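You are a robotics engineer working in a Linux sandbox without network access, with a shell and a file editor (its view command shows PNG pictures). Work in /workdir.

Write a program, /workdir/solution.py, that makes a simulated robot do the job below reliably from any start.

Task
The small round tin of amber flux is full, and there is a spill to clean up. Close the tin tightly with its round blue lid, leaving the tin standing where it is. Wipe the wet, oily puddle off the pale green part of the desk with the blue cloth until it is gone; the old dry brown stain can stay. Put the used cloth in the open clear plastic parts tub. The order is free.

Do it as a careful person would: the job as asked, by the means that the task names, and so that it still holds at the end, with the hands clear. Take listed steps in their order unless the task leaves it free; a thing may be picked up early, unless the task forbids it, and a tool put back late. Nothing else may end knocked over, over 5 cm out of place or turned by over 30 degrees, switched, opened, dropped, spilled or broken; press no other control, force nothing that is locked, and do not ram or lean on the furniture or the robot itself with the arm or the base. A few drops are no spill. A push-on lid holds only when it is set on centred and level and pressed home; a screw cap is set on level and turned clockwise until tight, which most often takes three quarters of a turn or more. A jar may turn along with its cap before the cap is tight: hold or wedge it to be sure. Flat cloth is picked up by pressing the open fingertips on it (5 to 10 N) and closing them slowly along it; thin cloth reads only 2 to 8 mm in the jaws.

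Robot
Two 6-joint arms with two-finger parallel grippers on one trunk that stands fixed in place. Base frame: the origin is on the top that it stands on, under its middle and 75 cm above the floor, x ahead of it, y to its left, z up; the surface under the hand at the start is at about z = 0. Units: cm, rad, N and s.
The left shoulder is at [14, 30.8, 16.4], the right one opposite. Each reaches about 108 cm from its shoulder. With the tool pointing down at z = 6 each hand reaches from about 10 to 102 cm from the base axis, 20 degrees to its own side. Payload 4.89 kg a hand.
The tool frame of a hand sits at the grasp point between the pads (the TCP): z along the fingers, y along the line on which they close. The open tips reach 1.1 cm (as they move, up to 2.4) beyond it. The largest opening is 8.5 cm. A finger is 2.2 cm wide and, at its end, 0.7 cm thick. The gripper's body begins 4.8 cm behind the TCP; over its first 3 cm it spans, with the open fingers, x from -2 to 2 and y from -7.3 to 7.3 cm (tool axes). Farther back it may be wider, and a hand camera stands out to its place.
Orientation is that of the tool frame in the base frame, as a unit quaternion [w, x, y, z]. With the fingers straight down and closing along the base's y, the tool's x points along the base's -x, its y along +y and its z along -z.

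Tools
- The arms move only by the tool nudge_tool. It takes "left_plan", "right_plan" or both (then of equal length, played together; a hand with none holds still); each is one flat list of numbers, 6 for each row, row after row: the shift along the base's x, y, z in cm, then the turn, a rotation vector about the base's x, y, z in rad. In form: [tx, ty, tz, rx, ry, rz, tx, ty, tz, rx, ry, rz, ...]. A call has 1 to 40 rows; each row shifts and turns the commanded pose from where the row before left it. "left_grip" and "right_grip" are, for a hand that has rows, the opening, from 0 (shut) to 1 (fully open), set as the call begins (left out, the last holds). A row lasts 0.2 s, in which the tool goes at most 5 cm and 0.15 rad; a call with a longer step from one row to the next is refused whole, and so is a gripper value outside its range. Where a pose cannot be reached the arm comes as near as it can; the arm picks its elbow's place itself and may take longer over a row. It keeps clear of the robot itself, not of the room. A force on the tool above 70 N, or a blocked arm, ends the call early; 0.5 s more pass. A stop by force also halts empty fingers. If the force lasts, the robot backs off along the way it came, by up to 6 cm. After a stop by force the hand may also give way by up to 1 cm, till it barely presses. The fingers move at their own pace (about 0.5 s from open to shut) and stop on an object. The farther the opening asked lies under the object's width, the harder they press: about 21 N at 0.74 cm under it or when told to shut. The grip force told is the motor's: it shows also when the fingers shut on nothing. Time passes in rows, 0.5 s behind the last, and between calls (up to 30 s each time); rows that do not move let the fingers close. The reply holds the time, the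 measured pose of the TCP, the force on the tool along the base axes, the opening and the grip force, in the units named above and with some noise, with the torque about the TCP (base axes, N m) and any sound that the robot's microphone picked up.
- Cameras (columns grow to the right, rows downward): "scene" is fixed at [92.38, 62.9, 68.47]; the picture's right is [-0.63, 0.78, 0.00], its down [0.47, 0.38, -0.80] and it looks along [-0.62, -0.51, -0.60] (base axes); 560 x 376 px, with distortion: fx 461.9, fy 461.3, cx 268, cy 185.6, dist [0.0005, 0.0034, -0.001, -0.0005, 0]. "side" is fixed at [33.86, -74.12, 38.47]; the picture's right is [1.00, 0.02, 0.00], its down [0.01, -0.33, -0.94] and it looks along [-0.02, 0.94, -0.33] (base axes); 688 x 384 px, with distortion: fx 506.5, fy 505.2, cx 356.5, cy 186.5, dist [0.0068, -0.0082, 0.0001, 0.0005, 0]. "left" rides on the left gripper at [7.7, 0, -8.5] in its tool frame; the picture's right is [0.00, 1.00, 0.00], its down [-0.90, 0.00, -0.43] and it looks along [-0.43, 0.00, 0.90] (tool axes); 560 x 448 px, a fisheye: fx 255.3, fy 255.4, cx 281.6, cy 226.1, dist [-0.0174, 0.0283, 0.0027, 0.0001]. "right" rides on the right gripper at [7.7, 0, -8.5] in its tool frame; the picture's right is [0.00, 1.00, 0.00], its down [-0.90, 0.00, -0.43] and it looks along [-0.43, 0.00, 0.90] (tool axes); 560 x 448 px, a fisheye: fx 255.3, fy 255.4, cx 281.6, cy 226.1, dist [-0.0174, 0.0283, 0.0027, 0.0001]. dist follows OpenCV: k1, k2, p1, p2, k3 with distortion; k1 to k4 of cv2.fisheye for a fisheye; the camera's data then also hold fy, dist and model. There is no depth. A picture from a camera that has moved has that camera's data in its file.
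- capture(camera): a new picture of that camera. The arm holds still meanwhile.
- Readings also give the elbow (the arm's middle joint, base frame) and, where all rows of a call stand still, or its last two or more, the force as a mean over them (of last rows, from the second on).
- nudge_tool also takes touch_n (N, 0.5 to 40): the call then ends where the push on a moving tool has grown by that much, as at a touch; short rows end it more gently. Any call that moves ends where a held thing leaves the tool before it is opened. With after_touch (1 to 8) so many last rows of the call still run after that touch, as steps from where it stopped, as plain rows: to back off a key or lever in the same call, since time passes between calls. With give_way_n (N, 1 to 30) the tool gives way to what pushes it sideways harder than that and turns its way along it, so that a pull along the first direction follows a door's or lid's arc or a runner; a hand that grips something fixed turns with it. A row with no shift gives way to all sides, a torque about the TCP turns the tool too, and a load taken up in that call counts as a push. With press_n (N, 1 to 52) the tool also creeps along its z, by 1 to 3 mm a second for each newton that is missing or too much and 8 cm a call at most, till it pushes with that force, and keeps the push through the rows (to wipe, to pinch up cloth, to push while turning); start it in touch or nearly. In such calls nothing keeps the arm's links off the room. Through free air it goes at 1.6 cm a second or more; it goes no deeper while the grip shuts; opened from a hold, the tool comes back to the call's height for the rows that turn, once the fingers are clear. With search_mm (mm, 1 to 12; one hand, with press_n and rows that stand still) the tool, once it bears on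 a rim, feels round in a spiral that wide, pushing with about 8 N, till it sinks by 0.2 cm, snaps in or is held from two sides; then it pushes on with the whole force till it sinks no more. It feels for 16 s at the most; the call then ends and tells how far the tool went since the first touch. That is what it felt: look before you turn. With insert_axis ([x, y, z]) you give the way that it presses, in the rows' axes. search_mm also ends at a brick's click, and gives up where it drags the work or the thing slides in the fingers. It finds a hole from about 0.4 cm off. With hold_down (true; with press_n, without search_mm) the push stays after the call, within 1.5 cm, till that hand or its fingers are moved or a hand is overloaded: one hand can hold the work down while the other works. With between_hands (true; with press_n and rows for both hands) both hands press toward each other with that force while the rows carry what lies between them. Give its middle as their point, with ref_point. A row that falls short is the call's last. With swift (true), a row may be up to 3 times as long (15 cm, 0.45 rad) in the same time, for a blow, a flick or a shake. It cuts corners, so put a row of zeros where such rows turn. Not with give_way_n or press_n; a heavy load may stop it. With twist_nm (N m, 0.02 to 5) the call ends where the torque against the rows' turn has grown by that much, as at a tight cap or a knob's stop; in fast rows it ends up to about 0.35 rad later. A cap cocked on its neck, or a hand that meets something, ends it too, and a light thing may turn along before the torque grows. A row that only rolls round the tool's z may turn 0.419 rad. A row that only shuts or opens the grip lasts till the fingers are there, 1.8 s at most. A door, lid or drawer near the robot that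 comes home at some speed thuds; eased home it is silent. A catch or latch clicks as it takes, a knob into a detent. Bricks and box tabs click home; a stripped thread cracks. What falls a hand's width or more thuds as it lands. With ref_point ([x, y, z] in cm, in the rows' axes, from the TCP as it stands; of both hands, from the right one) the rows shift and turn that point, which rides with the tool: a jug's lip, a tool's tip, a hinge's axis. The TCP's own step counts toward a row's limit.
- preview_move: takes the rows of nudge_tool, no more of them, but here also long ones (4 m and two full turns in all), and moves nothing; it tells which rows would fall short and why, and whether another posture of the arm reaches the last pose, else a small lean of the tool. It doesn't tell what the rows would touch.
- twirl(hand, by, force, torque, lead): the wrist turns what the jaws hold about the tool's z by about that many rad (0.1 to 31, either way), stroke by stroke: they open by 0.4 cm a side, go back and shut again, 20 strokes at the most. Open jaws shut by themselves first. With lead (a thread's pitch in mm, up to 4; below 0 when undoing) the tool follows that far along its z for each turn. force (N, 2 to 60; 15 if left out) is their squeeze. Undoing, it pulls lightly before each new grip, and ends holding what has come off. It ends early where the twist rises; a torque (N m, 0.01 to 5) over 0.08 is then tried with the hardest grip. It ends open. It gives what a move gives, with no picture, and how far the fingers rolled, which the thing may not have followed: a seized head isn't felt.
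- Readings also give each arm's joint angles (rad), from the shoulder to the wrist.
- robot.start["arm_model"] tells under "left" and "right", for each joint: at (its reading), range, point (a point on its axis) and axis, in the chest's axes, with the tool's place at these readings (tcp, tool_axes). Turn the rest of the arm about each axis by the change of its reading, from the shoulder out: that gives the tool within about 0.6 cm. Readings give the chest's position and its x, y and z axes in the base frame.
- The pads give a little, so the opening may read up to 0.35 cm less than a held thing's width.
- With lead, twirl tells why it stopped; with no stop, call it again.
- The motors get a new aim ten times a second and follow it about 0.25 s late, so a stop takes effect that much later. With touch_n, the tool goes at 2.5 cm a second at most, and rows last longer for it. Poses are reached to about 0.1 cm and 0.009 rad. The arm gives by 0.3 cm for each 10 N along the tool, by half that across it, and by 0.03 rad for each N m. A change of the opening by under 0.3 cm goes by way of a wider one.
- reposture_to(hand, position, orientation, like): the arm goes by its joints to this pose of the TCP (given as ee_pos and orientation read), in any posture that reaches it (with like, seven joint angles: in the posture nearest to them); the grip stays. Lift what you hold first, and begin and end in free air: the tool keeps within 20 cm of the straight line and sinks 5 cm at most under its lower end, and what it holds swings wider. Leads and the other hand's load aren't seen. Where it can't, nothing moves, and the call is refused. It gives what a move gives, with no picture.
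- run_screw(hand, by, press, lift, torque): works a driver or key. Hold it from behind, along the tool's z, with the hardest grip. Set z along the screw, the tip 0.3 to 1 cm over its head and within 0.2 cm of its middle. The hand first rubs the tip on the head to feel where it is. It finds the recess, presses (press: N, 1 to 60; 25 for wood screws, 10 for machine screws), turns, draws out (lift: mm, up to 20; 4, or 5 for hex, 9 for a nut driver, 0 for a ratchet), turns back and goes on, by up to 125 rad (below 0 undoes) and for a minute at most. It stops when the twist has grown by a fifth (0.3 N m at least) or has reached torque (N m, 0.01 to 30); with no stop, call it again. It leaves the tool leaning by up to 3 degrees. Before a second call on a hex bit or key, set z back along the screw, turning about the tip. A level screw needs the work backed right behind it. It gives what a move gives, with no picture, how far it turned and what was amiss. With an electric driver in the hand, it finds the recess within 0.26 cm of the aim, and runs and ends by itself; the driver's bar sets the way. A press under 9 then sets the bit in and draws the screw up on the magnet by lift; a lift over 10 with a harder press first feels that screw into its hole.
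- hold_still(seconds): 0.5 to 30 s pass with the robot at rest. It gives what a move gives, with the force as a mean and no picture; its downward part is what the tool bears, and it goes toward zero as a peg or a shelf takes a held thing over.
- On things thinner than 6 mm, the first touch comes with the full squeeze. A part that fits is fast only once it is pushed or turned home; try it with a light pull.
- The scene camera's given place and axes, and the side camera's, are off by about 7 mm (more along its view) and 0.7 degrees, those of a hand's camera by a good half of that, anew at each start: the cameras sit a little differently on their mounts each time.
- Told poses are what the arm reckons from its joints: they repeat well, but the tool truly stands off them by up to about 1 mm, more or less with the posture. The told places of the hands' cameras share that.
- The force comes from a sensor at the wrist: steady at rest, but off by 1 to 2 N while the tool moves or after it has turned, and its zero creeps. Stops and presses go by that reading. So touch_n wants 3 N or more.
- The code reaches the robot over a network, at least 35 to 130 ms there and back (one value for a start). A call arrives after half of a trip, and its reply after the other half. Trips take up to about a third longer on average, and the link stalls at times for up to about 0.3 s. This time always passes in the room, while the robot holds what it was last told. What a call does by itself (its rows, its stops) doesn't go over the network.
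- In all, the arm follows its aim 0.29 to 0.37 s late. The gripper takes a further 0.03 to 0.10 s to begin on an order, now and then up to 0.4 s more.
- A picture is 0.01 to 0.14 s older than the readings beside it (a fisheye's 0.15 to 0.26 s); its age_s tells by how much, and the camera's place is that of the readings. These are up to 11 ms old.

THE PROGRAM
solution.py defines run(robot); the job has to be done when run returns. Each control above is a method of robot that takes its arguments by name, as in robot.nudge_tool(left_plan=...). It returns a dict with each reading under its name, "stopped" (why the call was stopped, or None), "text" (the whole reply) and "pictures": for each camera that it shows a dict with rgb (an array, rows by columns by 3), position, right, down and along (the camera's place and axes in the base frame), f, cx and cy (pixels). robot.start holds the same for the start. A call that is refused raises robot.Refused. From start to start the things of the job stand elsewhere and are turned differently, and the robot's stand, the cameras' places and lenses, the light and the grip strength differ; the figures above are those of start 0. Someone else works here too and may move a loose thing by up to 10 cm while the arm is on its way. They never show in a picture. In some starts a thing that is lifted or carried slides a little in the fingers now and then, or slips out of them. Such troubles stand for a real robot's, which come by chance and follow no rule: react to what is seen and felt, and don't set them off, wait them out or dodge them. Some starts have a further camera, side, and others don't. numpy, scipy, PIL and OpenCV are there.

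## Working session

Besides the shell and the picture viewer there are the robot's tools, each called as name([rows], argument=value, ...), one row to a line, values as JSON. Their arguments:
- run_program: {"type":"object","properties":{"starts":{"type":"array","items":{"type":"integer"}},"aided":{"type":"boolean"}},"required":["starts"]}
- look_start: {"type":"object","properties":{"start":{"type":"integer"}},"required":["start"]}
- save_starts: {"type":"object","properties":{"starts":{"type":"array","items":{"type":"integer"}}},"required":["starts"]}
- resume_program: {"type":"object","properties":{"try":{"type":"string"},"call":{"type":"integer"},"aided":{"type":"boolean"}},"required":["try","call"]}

Start 0 reads:
clock: 0.0
left_ee_pos: [48.42, 55.84, 24.28]
left_orientation: [0.0, 0.0, 1.0, 0.0]
left_wrist_force: [0.0, 0.0, 0.0]
left_torque: [0.0, 0.0, 0.0]
left_width: 8.52
left_grasp_force: 0.0
left_joint angles: [-0.62, -0.126, 0.0, 1.957, 1.831, 1.571, -0.62]
left_elbow: [2.11, 38.31, 58.59]
right_ee_pos: [47.34, 3.18, 25.16]
right_orientation: [0.0, -0.001, 1.0, 0.0]
right_wrist_force: [0.0, 0.0, 0.0]
right_torque: [0.0, 0.0, 0.0]
right_width: 8.52
right_grasp_force: 0.0
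right_joint angles: [0.609, 0.271, 0.0, 1.504, 1.777, 1.571, 0.607]
right_elbow: [14.91, -34.9, 57.41]
chest position: [-0.01, -0.01, 16.4]
chest axes: [[1.0, 0.0, 0.0], [0.0, 1.0, 0.0], [0.0, 0.0, 1.0]]
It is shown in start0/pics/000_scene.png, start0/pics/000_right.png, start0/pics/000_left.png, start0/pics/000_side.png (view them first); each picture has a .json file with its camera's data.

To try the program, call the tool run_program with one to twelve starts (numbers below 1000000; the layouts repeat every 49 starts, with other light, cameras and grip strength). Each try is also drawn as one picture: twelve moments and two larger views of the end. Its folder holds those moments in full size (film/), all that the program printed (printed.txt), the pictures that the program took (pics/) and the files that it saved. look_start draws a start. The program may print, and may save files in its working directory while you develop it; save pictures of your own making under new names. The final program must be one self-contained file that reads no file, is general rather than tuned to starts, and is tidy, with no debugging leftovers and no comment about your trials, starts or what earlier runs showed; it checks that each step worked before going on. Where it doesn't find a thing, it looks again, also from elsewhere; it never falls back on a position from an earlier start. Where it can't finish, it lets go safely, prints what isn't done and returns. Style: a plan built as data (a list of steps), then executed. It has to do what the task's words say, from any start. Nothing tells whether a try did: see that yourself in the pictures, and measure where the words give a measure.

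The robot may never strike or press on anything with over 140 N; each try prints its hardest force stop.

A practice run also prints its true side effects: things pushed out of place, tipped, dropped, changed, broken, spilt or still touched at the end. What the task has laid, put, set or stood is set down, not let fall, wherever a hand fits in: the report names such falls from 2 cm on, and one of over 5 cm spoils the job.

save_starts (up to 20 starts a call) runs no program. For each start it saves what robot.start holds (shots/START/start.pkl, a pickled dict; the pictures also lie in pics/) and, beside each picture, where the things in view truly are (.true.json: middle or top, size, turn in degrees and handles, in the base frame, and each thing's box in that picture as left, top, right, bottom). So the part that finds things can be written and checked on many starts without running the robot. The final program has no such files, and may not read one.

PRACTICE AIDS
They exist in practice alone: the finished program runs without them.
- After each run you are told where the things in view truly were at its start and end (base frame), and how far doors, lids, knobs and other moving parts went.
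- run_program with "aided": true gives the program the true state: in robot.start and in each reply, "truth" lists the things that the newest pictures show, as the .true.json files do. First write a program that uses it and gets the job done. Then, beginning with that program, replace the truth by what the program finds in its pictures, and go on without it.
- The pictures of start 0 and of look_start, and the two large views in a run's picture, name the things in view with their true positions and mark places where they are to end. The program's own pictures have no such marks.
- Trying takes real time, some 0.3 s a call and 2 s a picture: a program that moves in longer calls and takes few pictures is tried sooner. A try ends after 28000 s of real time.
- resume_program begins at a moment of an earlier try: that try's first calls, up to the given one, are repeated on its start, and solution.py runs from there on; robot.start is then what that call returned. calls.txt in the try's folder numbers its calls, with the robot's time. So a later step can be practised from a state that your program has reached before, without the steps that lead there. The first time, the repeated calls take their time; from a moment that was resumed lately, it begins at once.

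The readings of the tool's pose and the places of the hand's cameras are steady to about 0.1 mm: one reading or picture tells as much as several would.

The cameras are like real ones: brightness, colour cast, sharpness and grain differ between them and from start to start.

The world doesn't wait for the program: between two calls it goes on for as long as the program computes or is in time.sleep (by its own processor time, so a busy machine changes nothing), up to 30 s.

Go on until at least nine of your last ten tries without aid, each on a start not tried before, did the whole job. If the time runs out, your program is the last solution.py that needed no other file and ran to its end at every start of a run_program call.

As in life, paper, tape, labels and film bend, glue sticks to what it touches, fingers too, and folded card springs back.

```bash
cd /workdir; ls -laR . | head -50; nproc; python3 -c "import cv2, scipy, numpy; print(cv2.__version__, scipy.__version__, numpy.__version__)"; for f in start0/pics/*.json; do echo $f; cat $f; echo; done
```

```text
.:
total 16
drwxr-xr-x  4 agent agent 4096 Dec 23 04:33 .
drwxr-xr-x 22 root  root  4096 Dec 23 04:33 ..
drwxr-xr-x  2 agent agent 4096 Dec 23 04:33 pics
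drwxr-xr-x  3 agent agent 4096 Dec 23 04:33 start0

./pics:
total 8
drwxr-xr-x 2 agent agent 4096 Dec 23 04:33 .
drwxr-xr-x 4 agent agent 4096 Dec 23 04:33 ..

./start0:
total 12
drwxr-xr-x 3 agent agent 4096 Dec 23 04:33 .
drwxr-xr-x 4 agent agent 4096 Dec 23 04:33 ..
drwxr-xr-x 2 agent agent 4096 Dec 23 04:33 pics

./start0/pics:
total 1452
drwxr-xr-x 2 agent agent   4096 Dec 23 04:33 .
drwxr-xr-x 3 agent agent   4096 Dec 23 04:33 ..
-rw-r--r-- 1 agent agent    268 Jan  1  1970 000_left.json
-rw-r--r-- 1 agent agent 372331 Jan  1  1970 000_left.png
-rw-r--r-- 1 agent agent    267 Jan  1  1970 000_right.json
-rw-r--r-- 1 agent agent 361794 Jan  1  1970 000_right.png
-rw-r--r-- 1 agent agent    272 Jan  1  1970 000_scene.json
-rw-r--r-- 1 agent agent 326042 Jan  1  1970 000_scene.png
-rw-r--r-- 1 agent agent    272 Jan  1  1970 000_side.json
-rw-r--r-- 1 agent agent 395354 Jan  1  1970 000_side.png
2
4.12.0 1.16.1 2.3.5
start0/pics/000_left.json
{"position": [40.77, 55.83, 32.78], "right": [0.0007, 1.0, 0.0007], "down": [0.9032, -0.0009, 0.4294], "along": [0.4294, 0.0003, -0.9032], "f": 255.3, "cx": 281.6, "cy": 226.1, "fy": 255.4, "dist": [-0.0174, 0.0283, 0.0027, 0.0001], "model": "fisheye", "age_s": 0.183}
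start0/pics/000_right.json
{"position": [39.61, 3.27, 33.54], "right": [-0.0006, 1.0, 0.0004], "down": [0.9029, 0.0003, 0.4298], "along": [0.4298, 0.0006, -0.9029], "f": 255.3, "cx": 281.6, "cy": 226.1, "fy": 255.4, "dist": [-0.0174, 0.0283, 0.0027, 0.0001], "model": "fisheye", "age_s": 0.227}
start0/pics/000_scene.json
{"position": [92.38, 62.9, 68.47], "right": [-0.6313, 0.7756, 0.0], "down": [0.4651, 0.3785, -0.8003], "along": [-0.6207, -0.5052, -0.5996], "f": 461.9, "cx": 268.0, "cy": 185.6, "fy": 461.3, "dist": [0.0005, 0.0034, -0.001, -0.0005, 0], "model": "radial", "age_s": 0.118}
start0/pics/000_side.json
{"position": [33.86, -74.12, 38.47], "right": [0.9998, 0.0194, 0.0], "down": [0.0064, -0.3289, -0.9443], "along": [-0.0184, 0.9441, -0.329], "f": 506.5, "cx": 356.5, "cy": 186.5, "fy": 505.2, "dist": [0.0068, -0.0082, 0.0001, 0.0005, 0], "model": "radial", "age_s": 0.131}
```

View /workdir/start0/pics/000_scene.png

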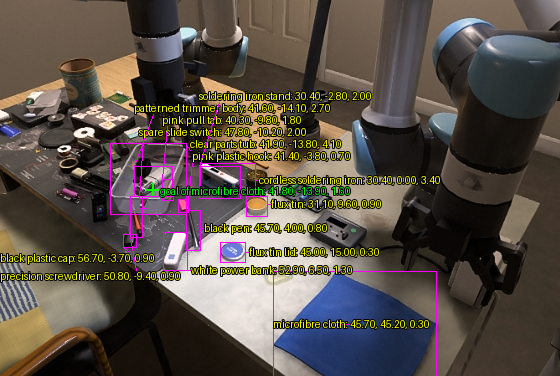

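View /workdir/start0/pics/000_right.png

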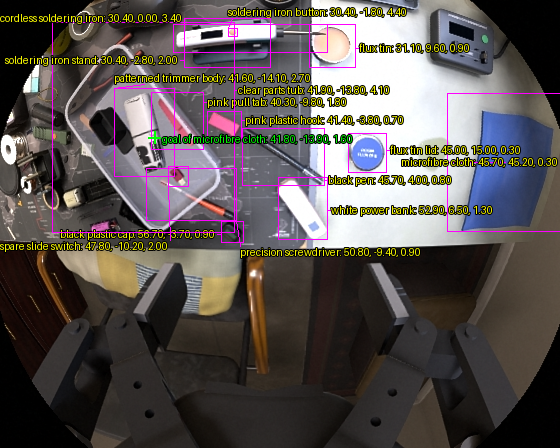

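View /workdir/start0/pics/000_left.png

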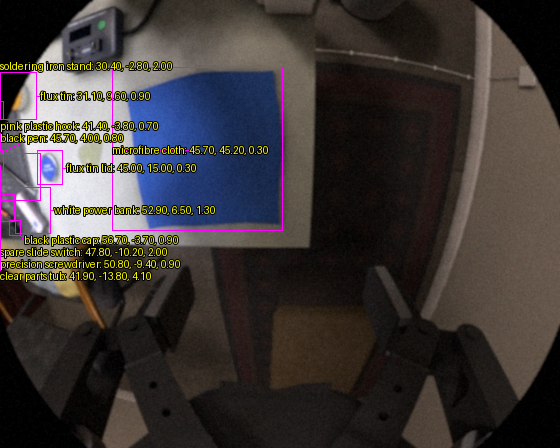

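View /workdir/start0/pics/000_side.png

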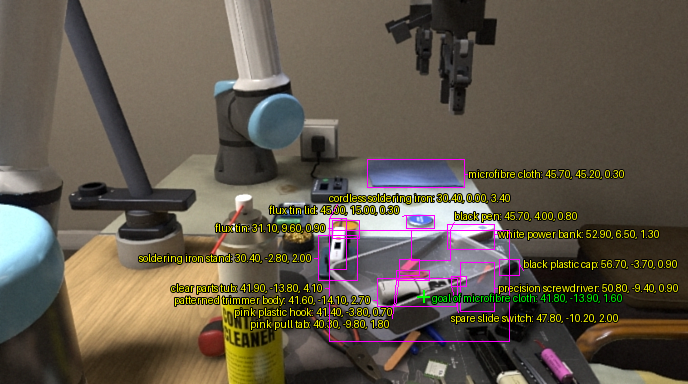

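save_starts(starts=[0,1,2,3,4,5,6,7,8,9,10,11,12,13,14,15,16,17,18,19])

```text
shots/0: start.pkl, pics/000_scene.true.json, pics/000_right.true.json, pics/000_left.true.json, pics/000_side.true.json
shots/1: start.pkl, pics/000_scene.true.json, pics/000_right.true.json, pics/000_left.true.json, pics/000_side.true.json
shots/2: start.pkl, pics/000_scene.true.json, pics/000_right.true.json, pics/000_left.true.json, pics/000_side.true.json
shots/3: start.pkl, pics/000_scene.true.json, pics/000_right.true.json, pics/000_left.true.json, pics/000_side.true.json
shots/4: start.pkl, pics/000_scene.true.json, pics/000_right.true.json, pics/000_left.true.json, pics/000_side.true.json
shots/5: start.pkl, pics/000_scene.true.json, pics/000_right.true.json, pics/000_left.true.json, pics/000_side.true.json
shots/6: start.pkl, pics/000_scene.true.json, pics/000_right.true.json, pics/000_left.true.json, pics/000_side.true.json
shots/7: start.pkl, pics/000_scene.true.json, pics/000_right.true.json, pics/000_left.true.json, pics/000_side.true.json
shots/8: start.pkl, pics/000_scene.true.json, pics/000_right.true.json, pics/000_left.true.json, pics/000_side.true.json
shots/9: start.pkl, pics/000_scene.true.json, pics/000_right.true.json, pics/000_left.true.json, pics/000_side.true.json
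shots/10: start.pkl, pics/000_scene.true.json, pics/000_right.true.json, pics/000_left.true.json, pics/000_side.true.json
shots/11: start.pkl, pics/000_scene.true.json, pics/000_right.true.json, pics/000_left.true.json, pics/000_side.true.json
shots/12: start.pkl, pics/000_scene.true.json, pics/000_right.true.json, pics/000_left.true.json, pics/000_side.true.json
shots/13: start.pkl, pics/000_scene.true.json, pics/000_right.true.json, pics/000_left.true.json, pics/000_side.true.json
shots/14: start.pkl, pics/000_scene.true.json, pics/000_right.true.json, pics/000_left.true.json, pics/000_side.true.json
shots/15: start.pkl, pics/000_scene.true.json, pics/000_right.true.json, pics/000_left.true.json, pics/000_side.true.json
shots/16: start.pkl, pics/000_scene.true.json, pics/000_right.true.json, pics/000_left.true.json, pics/000_side.true.json
shots/17: start.pkl, pics/000_scene.true.json, pics/000_right.true.json, pics/000_left.true.json, pics/000_side.true.json
shots/18: start.pkl, pics/000_scene.true.json, pics/000_right.true.json, pics/000_left.true.json, pics/000_side.true.json
shots/19: start.pkl, pics/000_scene.true.json, pics/000_right.true.json, pics/000_left.true.json, pics/000_side.true.json
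```

save_starts(starts=[20,21,22,23,24,25,26,27,28,29])

```text
shots/20: start.pkl, pics/000_scene.true.json, pics/000_right.true.json, pics/000_left.true.json, pics/000_side.true.json
shots/21: start.pkl, pics/000_scene.true.json, pics/000_right.true.json, pics/000_left.true.json, pics/000_side.true.json
shots/22: start.pkl, pics/000_scene.true.json, pics/000_right.true.json, pics/000_left.true.json, pics/000_side.true.json
shots/23: start.pkl, pics/000_scene.true.json, pics/000_right.true.json, pics/000_left.true.json, pics/000_side.true.json
shots/24: start.pkl, pics/000_scene.true.json, pics/000_right.true.json, pics/000_left.true.json, pics/000_side.true.json
shots/25: start.pkl, pics/000_scene.true.json, pics/000_right.true.json, pics/000_left.true.json, pics/000_side.true.json
shots/26: start.pkl, pics/000_scene.true.json, pics/000_right.true.json, pics/000_left.true.json, pics/000_side.true.json
shots/27: start.pkl, pics/000_scene.true.json, pics/000_right.true.json, pics/000_left.true.json, pics/000_side.true.json
shots/28: start.pkl, pics/000_scene.true.json, pics/000_right.true.json, pics/000_left.true.json, pics/000_side.true.json
shots/29: start.pkl, pics/000_scene.true.json, pics/000_right.true.json, pics/000_left.true.json, pics/000_side.true.json
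```

```bash
cd /workdir; ls -R shots/0; python3 -c "
import pickle, json, pprint
s=pickle.load(open('shots/0/start.pkl','rb'))
for k,v in s.items():
    if k=='pictures':
        for c,p in v.items(): print(c,{a:(b if a!='rgb' else b.shape) for a,b in p.items()})
    else: print(k, repr(v)[:3000])
"; cat shots/0/pics/000_right.true.json
```

```text
shots/0:
pics
start.pkl

shots/0/pics:
000_left.json
000_left.png
000_left.true.json
000_right.json
000_right.png
000_right.true.json
000_scene.json
000_scene.png
000_scene.true.json
000_side.json
000_side.png
000_side.true.json
stopped None
text 'clock: 0.0\nleft_ee_pos: [48.42, 55.84, 24.28]\nleft_orientation: [0.0, 0.0, 1.0, 0.0]\nleft_wrist_force: [0.0, 0.0, 0.0]\nleft_torque: [0.0, 0.0, 0.0]\nleft_width: 8.52\nleft_grasp_force: 0.0\nleft_joint angles: [-0.62, -0.126, 0.0, 1.957, 1.831, 1.571, -0.62]\nleft_elbow: [2.11, 38.31, 58.59]\nright_ee_pos: [47.34, 3.18, 25.16]\nright_orientation: [0.0, -0.001, 1.0, 0.0]\nright_wrist_force: [0.0, 0.0, 0.0]\nright_torque: [0.0, 0.0, 0.0]\nright_width: 8.52\nright_grasp_force: 0.0\nright_joint angles: [0.609, 0.271, 0.0, 1.504, 1.777, 1.571, 0.607]\nright_elbow: [14.91, -34.9, 57.41]\nchest position: [-0.01, -0.01, 16.4]\nchest axes: [[1.0, 0.0, 0.0], [0.0, 1.0, 0.0], [0.0, 0.0, 1.0]]'
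clock 0.0
left_ee_pos [48.42, 55.84, 24.28]
left_orientation [0.0, 0.0, 1.0, 0.0]
left_wrist_force [0.0, 0.0, 0.0]
left_torque [0.0, 0.0, 0.0]
left_width 8.52
left_grasp_force 0.0
left_joint angles [-0.62, -0.126, 0.0, 1.957, 1.831, 1.571, -0.62]
left_elbow [2.11, 38.31, 58.59]
right_ee_pos [47.34, 3.18, 25.16]
right_orientation [0.0, -0.001, 1.0, 0.0]
right_wrist_force [0.0, 0.0, 0.0]
right_torque [0.0, 0.0, 0.0]
right_width 8.52
right_grasp_force 0.0
right_joint angles [0.609, 0.271, 0.0, 1.504, 1.777, 1.571, 0.607]
right_elbow [14.91, -34.9, 57.41]
chest position [-0.01, -0.01, 16.4]
chest axes [[1.0, 0.0, 0.0], [0.0, 1.0, 0.0], [0.0, 0.0, 1.0]]
scene {'position': array([92.38, 62.9 , 68.47]), 'right': array([-0.6313,  0.7756,  0.    ]), 'down': array([ 0.4651,  0.3785, -0.8003]), 'along': array([-0.6207, -0.5052, -0.5996]), 'f': 461.9, 'cx': 268.0, 'cy': 185.6, 'fy': 461.3, 'dist': array([ 0.0005,  0.0034, -0.001 , -0.0005,  0.    ]), 'model': 'radial', 'age_s': 0.118, 'rgb': (376, 560, 3)}
right {'position': array([39.61,  3.27, 33.54]), 'right': array([-6.e-04,  1.e+00,  4.e-04]), 'down': array([9.029e-01, 3.000e-04, 4.298e-01]), 'along': array([ 4.298e-01,  6.000e-04, -9.029e-01]), 'f': 255.3, 'cx': 281.6, 'cy': 226.1, 'fy': 255.4, 'dist': array([-0.0174,  0.0283,  0.0027,  0.0001]), 'model': 'fisheye', 'age_s': 0.227, 'rgb': (448, 560, 3)}
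left {'position': array([40.77, 55.83, 32.78]), 'right': array([7.e-04, 1.e+00, 7.e-04]), 'down': array([ 9.032e-01, -9.000e-04,  4.294e-01]), 'along': array([ 4.294e-01,  3.000e-04, -9.032e-01]), 'f': 255.3, 'cx': 281.6, 'cy': 226.1, 'fy': 255.4, 'dist': array([-0.0174,  0.0283,  0.0027,  0.0001]), 'model': 'fisheye', 'age_s': 0.183, 'rgb': (448, 560, 3)}
side {'position': array([ 33.86, -74.12,  38.47]), 'right': array([0.9998, 0.0194, 0.    ]), 'down': array([ 0.0064, -0.3289, -0.9443]), 'along': array([-0.0184,  0.9441, -0.329 ]), 'f': 506.5, 'cx': 356.5, 'cy': 186.5, 'fy': 505.2, 'dist': array([ 0.0068, -0.0082,  0.0001,  0.0005,  0.    ]), 'model': 'radial', 'age_s': 0.131, 'rgb': (384, 688, 3)}
arm_model {'left': {'at': [-0.62029, -0.12531, 0.0, 1.95617, 1.83085, 1.57115, -0.62012], 'range': [[-2.96706, 2.96706], [-1.65806, 1.95477], [0.0, 0.0], [0.03491, 2.86234], [-1.15192, 4.76475], [-2.96706, 2.96706], [-3.05433, 3.05433]], 'point': [[6.0, 42.0, 0.0], [14.02, 30.77, 0.0], [14.02, 30.77, 0.0], [2.08, 38.34, 42.17], [32.91, 60.36, 32.09], [40.29, 50.03, 32.09], [48.43, 55.84, 22.09]], 'axis': [[0.0, 0.0, -1.0], [-0.5813, 0.8137, 0.0], [0.0, 0.0, 0.0], [-0.5813, 0.8137, 0.0], [0.5813, -0.8137, 0.0], [0.8137, 0.5813, 0.0], [0.0002, -0.0002, 1.0]], 'slides': [False, False, False, False, False, False, False], 'tcp': [48.42, 55.85, 7.88], 'tool_axes': [[-1.0, -0.0001, 0.0002], [-0.0001, 1.0, 0.0002], [-0.0002, 0.0002, -1.0]]}, 'right': {'at': [0.60929, 0.27088, 0.0, 1.50535, 1.7764, 1.57097, 0.6079], 'range': [[-2.96706, 2.96706], [-1.65806, 1.95477], [0.0, 0.0], [0.03491, 2.86234], [-1.15192, 4.76475], [-2.96706, 2.96706], [-3.05433, 3.05433]], 'point': [[6.0, -42.0, 0.0], [-1.9, -30.68, 0.0], [-1.9, -30.68, 0.0], [14.93, -34.92, 40.95], [46.4, -12.96, 32.96], [39.13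, -2.54, 32.96], [47.33, 3.18, 22.96]], 'axis': [[0.0, 0.0, 1.0], [-0.5723, 0.8201, 0.0], [0.0, 0.0, 0.0], [-0.5723, 0.8201, 0.0], [0.5723, -0.8201, 0.0], [-0.8201, -0.5723, -0.0003], [0.0003, 0.0, -1.0]], 'slides': [False, False, False, False, False, False, False], 'tcp': [47.34, 3.18, 8.76], 'tool_axes': [[-1.0, -0.0014, -0.0003], [-0.0014, 1.0, 0.0], [0.0003, 0.0, -1.0]]}}
{"time_s": 0.0, "things": [{"name": "flux tin", "centre": [31.1, 9.6, 0.9], "size": [4.8, 4.8, 1.7], "yaw": -104.0, "tilt": 0, "foot_top_z": [0.0, 1.7], "box": [309, 24, 355, 67]}, {"name": "microfibre cloth", "centre": [45.7, 45.2, 0.3], "corners": [[35.4, 54.8, 0.3], [36.2, 34.4, 0.4], [56.8, 35.2, 0.3], [56.0, 55.6, 0.3]], "top_z": 0.4, "own_corners": [[56.8, 35.2, 0.3], [56.0, 55.6, 0.3], [35.4, 54.8, 0.3], [36.2, 34.4, 0.4]], "lies_open": 1.0, "box": [447, 93, 563, 231]}, {"name": "clear parts tub", "top": [41.8, -13.9, 1.6], "size": [10.0, 19.0], "yaw": 125.0}, {"name": "black pen", "centre": [45.7, 4.0, 0.8], "size": [12.1, 1.2, 1.0], "yaw": 55.0, "tilt": 0, "foot_top_z": [0.3, 1.3], "box": [242, 128, 324, 185]}, {"name": "white power bank", "centre": [52.9, 6.5, 1.3], "size": [9.2, 2.8, 1.9], "yaw": 34.0, "tilt": 0, "foot_top_z": [0.3, 2.2], "box": [278, 177, 327, 239]}, {"name": "pink plastic hook", "centre": [41.4, -3.8, 0.7], "size": [4.0, 1.6, 0.7], "yaw": -120.0, "tilt": 0, "foot_top_z": [0.3, 1.0], "box": [207, 111, 241, 138]}, {"name": "black plastic cap", "centre": [56.7, -3.7, 0.9], "size": [3.0, 2.2, 1.1], "yaw": 45.0, "tilt": 0, "foot_top_z": [0.3, 1.4], "box": [221, 221, 243, 242]}, {"name": "spare slide switch", "centre": [47.8, -10.2, 2.0], "size": [2.6, 1.2, 0.7], "yaw": 33.0, "tilt": 0, "foot_top_z": [1.6, 2.3], "box": [168, 166, 188, 186]}, {"name": "precision screwdriver",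 "centre": [50.8, -9.4, 0.9], "size": [14.3, 1.2, 1.1], "yaw": 61.0, "tilt": 0, "foot_top_z": [0.3, 1.4], "box": [146, 168, 236, 220]}, {"name": "soldering iron button", "centre": [30.4, -1.8, 4.4], "handles": [[30.4, -1.8, 4.5]], "moves": "slides", "axis": [0.0, 0.0, -1.0], "now": -0.0, "shut_open": [0.0, 0.1], "box": [228, 28, 237, 36]}, {"name": "flux tin lid", "centre": [45.0, 15.0, 0.3], "size": [5.1, 5.1, 0.7], "yaw": 90.0, "tilt": 0, "foot_top_z": [0.0, 0.7], "box": [348, 133, 386, 172]}, {"name": "pink pull tab", "centre": [40.3, -9.8, 1.8], "size": [7.8, 1.8, 0.3], "yaw": -144.0, "tilt": 0, "foot_top_z": [1.6, 1.9], "box": [151, 92, 203, 149]}, {"name": "clear parts tub", "centre": [41.9, -13.8, 4.1], "size": [12.8, 22.1, 5.3], "yaw": 125.0, "tilt": 0, "foot_top_z": [1.4, 6.7], "box": [52, 22, 234, 232]}, {"name": "cordless soldering iron", "centre": [30.4, 0.0, 3.4], "size": [17.2, 2.0, 1.8], "yaw": 90.0, "tilt": 0, "foot_top_z": [2.5, 4.3], "box": [173, 24, 327, 52]}, {"name": "patterned trimmer body", "centre": [41.6, -14.1, 2.7], "size": [10.2, 3.7, 2.2], "yaw": -169.0, "tilt": 1, "foot_top_z": [1.5, 3.8], "box": [114, 88, 174, 176]}, {"name": "soldering iron stand", "centre": [30.4, -2.8, 2.0], "size": [9.6, 5.6, 3.4], "yaw": 90.0, "tilt": 0, "foot_top_z": [0.3, 3.7], "box": [184, 18, 270, 67]}]}
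```

```bash
cd /workdir; cat > lib_dev.py <<'E'
import pickle, json, glob, numpy as np, cv2, os
def load(s): return pickle.load(open(f'shots/{s}/start.pkl','rb'))
def truth(s):
    d={}
    for f in sorted(glob.glob(f'shots/{s}/pics/*.true.json')):
        for t in json.load(open(f))['things']:
            n=t['name']
            if 'top' in t and 'centre' not in t: n+=' goal'
            d.setdefault(n,t)
    return d
def sheet(ims,cols,name):
    h=max(i.shape[0] for i in ims); w=max(i.shape[1] for i in ims)
    rows=(len(ims)+cols-1)//cols
    o=np.zeros((rows*h,cols*w,3),np.uint8)
    for k,i in enumerate(ims):
        if i.ndim==2: i=np.dstack([i]*3)
        o[k//cols*h:k//cols*h+i.shape[0],k%cols*w:k%cols*w+i.shape[1]]=i
    cv2.imwrite(name,o[...,::-1])
E
mkdir -p v; python3 -c "
from lib_dev import *
for s in range(30):
    t=truth(s); st=load(s)
    g=lambda n:(t[n].get('centre'),t[n].get('yaw')) if n in t else None
    print(s,'tin',g('flux tin'),'lid',g('flux tin lid'),'cloth',g('microfibre cloth'),'tub',g('clear parts tub'),'iron',g('cordless soldering iron'),st['left_ee_pos'],st['right_ee_pos'],list(st['pictures']))
for s in range(30):
    t=truth(s);print(s,t['flux tin']['size'],t['flux tin lid']['size'],t['microfibre cloth']['corners'], t['clear parts tub']['size'])
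print(set(n for s in range(30) for n in truth(s)))
sheet([load(s)['pictures']['scene']['rgb'] for s in range(9)],3,'v/scene.png')
sheet([load(s)['pictures']['right']['rgb'] for s in range(9)],3,'v/right.png')
sheet([load(s)['pictures']['left']['rgb'] for s in range(9)],3,'v/left.png')
"
```

```text
0 tin ([31.1, 9.6, 0.9], -104.0) lid ([45.0, 15.0, 0.3], 90.0) cloth ([45.7, 45.2, 0.3], None) tub ([41.9, -13.8, 4.1], 125.0) iron ([30.4, 0.0, 3.4], 90.0) [48.42, 55.84, 24.28] [47.34, 3.18, 25.16] ['scene', 'right', 'left', 'side']
1 tin ([33.5, 8.0, 0.9], -35.0) lid ([45.0, 10.0, 0.3], 90.0) cloth ([45.7, 40.2, 0.3], None) tub ([41.9, -18.8, 4.1], 125.0) iron None [53.29, 38.91, 29.7] [55.84, -5.61, 31.86] ['scene', 'right', 'left', 'side']
2 tin ([31.9, 10.4, 0.9], 133.0) lid ([45.0, 15.0, 0.3], 90.0) cloth ([45.7, 45.2, 0.3], None) tub ([41.9, -13.8, 4.1], 125.0) iron ([30.4, 0.0, 3.4], 90.0) [49.68, 57.74, 35.06] [47.49, 1.29, 28.49] ['scene', 'right', 'left', 'side']
3 tin ([56.1, 12.7, 0.9], -80.0) lid None cloth ([45.7, 40.2, 0.3], None) tub ([41.9, -18.8, 4.1], 125.0) iron None [61.38, 40.68, 33.42] [55.3, -9.61, 32.08] ['scene', 'right', 'left', 'side']
4 tin ([19.9, 27.2, 0.9], 77.0) lid ([50.0, 15.0, 0.3], 90.0) cloth ([50.7, 45.2, 0.3], None) tub ([46.9, -13.8, 4.1], 125.0) iron ([35.4, 0.0, 3.4], 90.0) [52.29, 60.74, 27.22] [47.16, 5.18, 29.14] ['scene', 'right', 'left', 'side']
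5 tin ([35.9, 15.1, 0.9], 57.0) lid None cloth ([50.7, 45.2, 0.3], None) tub ([46.9, -13.8, 4.1], 125.0) iron None [54.55, 42.97, 25.98] [59.73, -7.77, 25.85] ['scene', 'right', 'left', 'side']
6 tin ([34.5, 22.0, 0.9], -103.0) lid None cloth ([50.7, 50.2, 0.3], None) tub ([46.9, -8.8, 4.1], 125.0) iron ([35.4, 5.0, 3.4], 90.0) [46.52, 57.24, 25.02] [47.35, 2.99, 25.85] ['scene', 'right', 'left', 'side']
7 tin ([54.2, 19.2, 0.9], -88.0) lid ([45.0, 10.0, 0.3], 90.0) cloth ([45.7, 40.2, 0.3], None) tub ([41.9, -18.8, 4.1], 125.0) iron ([30.4, -5.0, 3.4], 90.0) [52.44, 44.63, 32.86] [47.45, -0.07, 34.27] ['scene', 'right', 'left', 'side']
8 tin ([32.1, 9.1, 0.9], -71.0) lid None cloth ([50.7, 40.2, 0.3], None) tub ([46.9, -18.8, 4.1], 125.0) iron ([35.4, -5.0, 3.4], 90.0) [53.47, 39.19, 31.94] [55.55, -7.93, 27.38] ['scene', 'right', 'left', 'side']
9 tin ([32.6, 13.3, 0.9], 77.0) lid ([45.0, 15.0, 0.3], 90.0) cloth ([45.7, 45.2, 0.3], None) tub None iron ([30.4, 0.0, 3.4], 90.0) [45.95, 47.0, 24.44] [47.28, 3.83, 30.89] ['scene', 'right', 'left', 'side']
10 tin ([31.1, 15.8, 0.9], 56.0) lid None cloth ([45.7, 45.2, 0.3], None) tub ([41.9, -13.8, 4.1], 125.0) iron ([30.4, 0.0, 3.4], 90.0) [46.38, 49.32, 34.05] [47.4, -3.07, 28.46] ['scene', 'right', 'left', 'side']
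11 tin ([34.7, 22.7, 0.9], -103.0) lid ([50.0, 20.0, 0.3], 90.0) cloth ([50.7, 50.2, 0.3], None) tub ([46.9, -8.8, 4.1], 125.0) iron ([35.4, 5.0, 3.4], 90.0) [50.75, 55.95, 25.69] [47.05, 6.39, 26.47] ['scene', 'right', 'left', 'side']
12 tin ([18.6, 21.0, 0.9], 83.0) lid ([45.0, 10.0, 0.3], 90.0) cloth ([45.7, 40.2, 0.3], None) tub ([41.9, -18.8, 4.1], 125.0) iron ([30.4, -5.0, 3.4], 90.0) [48.21, 52.27, 32.21] [47.49, -0.58, 33.73] ['scene', 'right', 'left', 'side']
13 tin ([33.1, 13.0, 0.9], -43.0) lid ([45.0, 15.0, 0.3], 90.0) cloth ([45.7, 45.2, 0.3], None) tub ([41.9, -13.8, 4.1], 125.0) iron None [43.9, 49.44, 29.15] [56.12, -1.6, 24.39] ['scene', 'right', 'left', 'side']
14 tin ([37.8, 16.1, 0.9], -162.0) lid None cloth ([50.7, 50.2, 0.3], None) tub ([46.9, -8.8, 4.1], 125.0) iron ([35.4, 5.0, 3.4], 90.0) [46.21, 52.8, 27.63] [38.71, 2.96, 33.01] ['scene', 'right', 'left', 'side']
15 tin ([29.0, 15.3, 0.9], 2.0) lid ([45.0, 15.0, 0.3], 90.0) cloth ([45.7, 45.2, 0.3], None) tub ([41.9, -13.8, 4.1], 125.0) iron ([30.4, 0.0, 3.4], 90.0) [46.37, 44.13, 25.46] [47.46, -0.69, 27.21] ['scene', 'right', 'left', 'side']
16 tin ([35.6, 18.4, 0.9], 29.0) lid None cloth ([45.7, 45.2, 0.3], None) tub ([41.9, -13.8, 4.1], 125.0) iron None [51.45, 53.54, 32.85] [56.03, -3.21, 26.97] ['scene', 'right', 'left', 'side']
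17 tin ([57.5, 15.2, 0.9], -166.0) lid ([45.0, 15.0, 0.3], 90.0) cloth ([45.7, 45.2, 0.3], None) tub ([41.9, -13.8, 4.1], 125.0) iron None [41.39, 43.17, 31.43] [56.06, -2.07, 24.23] ['scene', 'right', 'left', 'side']
18 tin ([34.7, 17.6, 0.9], 64.0) lid ([45.0, 15.0, 0.3], 90.0) cloth ([45.7, 45.2, 0.3], None) tub ([41.9, -13.8, 4.1], 125.0) iron None [50.7, 55.76, 29.86] [56.1, 1.3, 30.2] ['scene', 'right', 'left', 'side']
19 tin ([55.8, 28.9, 0.9], -14.0) lid ([45.0, 20.0, 0.3], 90.0) cloth ([45.7, 50.2, 0.3], None) tub ([41.9, -8.8, 4.1], 125.0) iron ([30.4, 5.0, 3.4], 90.0) [56.42, 56.58, 30.15] [47.13, 5.32, 29.44] ['scene', 'right', 'left', 'side']
20 tin ([30.2, 12.9, 0.9], -74.0) lid None cloth ([45.7, 45.2, 0.3], None) tub ([41.9, -13.8, 4.1], 125.0) iron None [42.28, 42.09, 35.16] [56.09, -3.39, 31.75] ['scene', 'right', 'left', 'side']
21 tin ([35.2, 22.9, 0.9], 4.0) lid ([45.0, 10.0, 0.3], 90.0) cloth ([45.7, 40.2, 0.3], None) tub ([41.9, -18.8, 4.1], 125.0) iron ([30.4, -5.0, 3.4], 90.0) [52.84, 52.29, 24.82] [47.37, 1.76, 28.25] ['scene', 'right', 'left', 'side']
22 tin ([18.6, 27.0, 0.9], 165.0) lid ([50.0, 15.0, 0.3], 90.0) cloth ([50.7, 45.2, 0.3], None) tub ([46.9, -13.8, 4.1], 125.0) iron ([35.4, 0.0, 3.4], 90.0) [31.21, 74.96, 32.45] [56.15, -0.29, 30.36] ['scene', 'right', 'left', 'side']
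23 tin ([54.3, 18.0, 0.9], -176.0) lid None cloth ([45.7, 45.2, 0.3], None) tub ([41.9, -13.8, 4.1], 125.0) iron None [50.05, 53.86, 28.03] [55.7, -6.48, 33.43] ['scene', 'right', 'left', 'side']
24 tin ([37.7, 14.6, 0.9], 143.0) lid ([45.0, 15.0, 0.3], 90.0) cloth ([45.7, 45.2, 0.3], None) tub ([41.9, -13.8, 4.1], 125.0) iron None [50.1, 50.16, 34.58] [56.0, -1.91, 26.43] ['scene', 'right', 'left', 'side']
25 tin ([19.9, 20.8, 0.9], -85.0) lid ([50.0, 10.0, 0.3], 90.0) cloth ([50.7, 40.2, 0.3], None) tub ([46.9, -18.8, 4.1], 125.0) iron ([35.4, -5.0, 3.4], 90.0) [52.04, 45.65, 26.69] [56.09, -0.23, 30.57] ['scene', 'right', 'left', 'side']
26 tin ([19.9, 4.6, 0.9], 104.0) lid None cloth ([50.7, 45.2, 0.3], None) tub ([46.9, -13.8, 4.1], 125.0) iron None [45.2, 46.42, 26.62] [56.05, -4.1, 26.04] ['scene', 'right', 'left', 'side']
27 tin ([51.5, 16.7, 0.9], -132.0) lid ([45.0, 15.0, 0.3], 90.0) cloth ([45.7, 45.2, 0.3], None) tub ([41.9, -13.8, 4.1], 125.0) iron ([30.4, 0.0, 3.4], 90.0) [53.29, 57.57, 30.19] [47.5, -1.4, 29.39] ['scene', 'right', 'left', 'side']
28 tin ([32.0, 14.3, 0.9], 151.0) lid None cloth ([45.7, 45.2, 0.3], None) tub ([41.9, -13.8, 4.1], 125.0) iron None [50.14, 49.76, 24.32] [55.9, -4.25, 32.5] ['scene', 'right', 'left', 'side']
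29 tin ([14.8, 27.0, 0.9], -113.0) lid ([45.0, 15.0, 0.3], 90.0) cloth ([45.7, 45.2, 0.3], None) tub ([41.9, -13.8, 4.1], 125.0) iron ([30.4, 0.0, 3.4], 90.0) [41.05, 59.73, 24.93] [47.37, 3.27, 29.31] ['scene', 'right', 'left', 'side']
0 [4.8, 4.8, 1.7] [5.1, 5.1, 0.7] [[35.4, 54.8, 0.3], [36.2, 34.4, 0.4], [56.8, 35.2, 0.3], [56.0, 55.6, 0.3]] [12.8, 22.1, 5.3]
1 [4.8, 4.8, 1.7] [5.1, 5.1, 0.7] [[35.4, 49.8, 0.3], [36.2, 29.4, 0.4], [56.8, 30.2, 0.3], [56.0, 50.6, 0.3]] [12.8, 22.1, 5.3]
2 [4.8, 4.8, 1.7] [5.1, 5.1, 0.7] [[35.4, 54.8, 0.3], [36.2, 34.4, 0.4], [56.8, 35.2, 0.3], [56.0, 55.6, 0.3]] [12.8, 22.1, 5.3]Traceback (most recent call last):
  File "<string>", line 8, in <module>
    t=truth(s);print(s,t['flux tin']['size'],t['flux tin lid']['size'],t['microfibre cloth']['corners'], t['clear parts tub']['size'])
                                             ~^^^^^^^^^^^^^^^^
KeyError: 'flux tin lid'
```

View /workdir/v/scene.png

```text
The path /workdir/v/scene.png does not exist. Please provide a valid path.
```

View /workdir/v/right.png

```text
The path /workdir/v/right.png does not exist. Please provide a valid path.
```

```bash
cd /workdir; python3 -c "
from lib_dev import *
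print(set(n for s in range(30) for n in truth(s)))
sheet([load(s)['pictures']['scene']['rgb'] for s in range(9)],3,'v/scene.png')
sheet([load(s)['pictures']['right']['rgb'] for s in range(9)],3,'v/right.png')
sheet([load(s)['pictures']['left']['rgb'] for s in range(9)],3,'v/left.png')
"
```

```text
{'white power bank', 'brass wool pot', 'wire nippers handle', 'soldering iron button', 'precision screwdriver', 'pink plastic hook', 'trimmer power button', 'black pen', 'black trimmer stand', 'flux tin', 'cell charger cord', 'clear parts tub goal', 'cell charger spring contact', 'clear parts tub', 'charger button', 'trimmer cover', 'cell charger plug', 'black plastic cap', 'contact cleaner nozzle', 'cordless soldering iron', 'patterned trimmer body', 'spare slide switch', 'pink pull tab', 'microfibre cloth', 'soldering iron stand', 'flux tin lid'}
```

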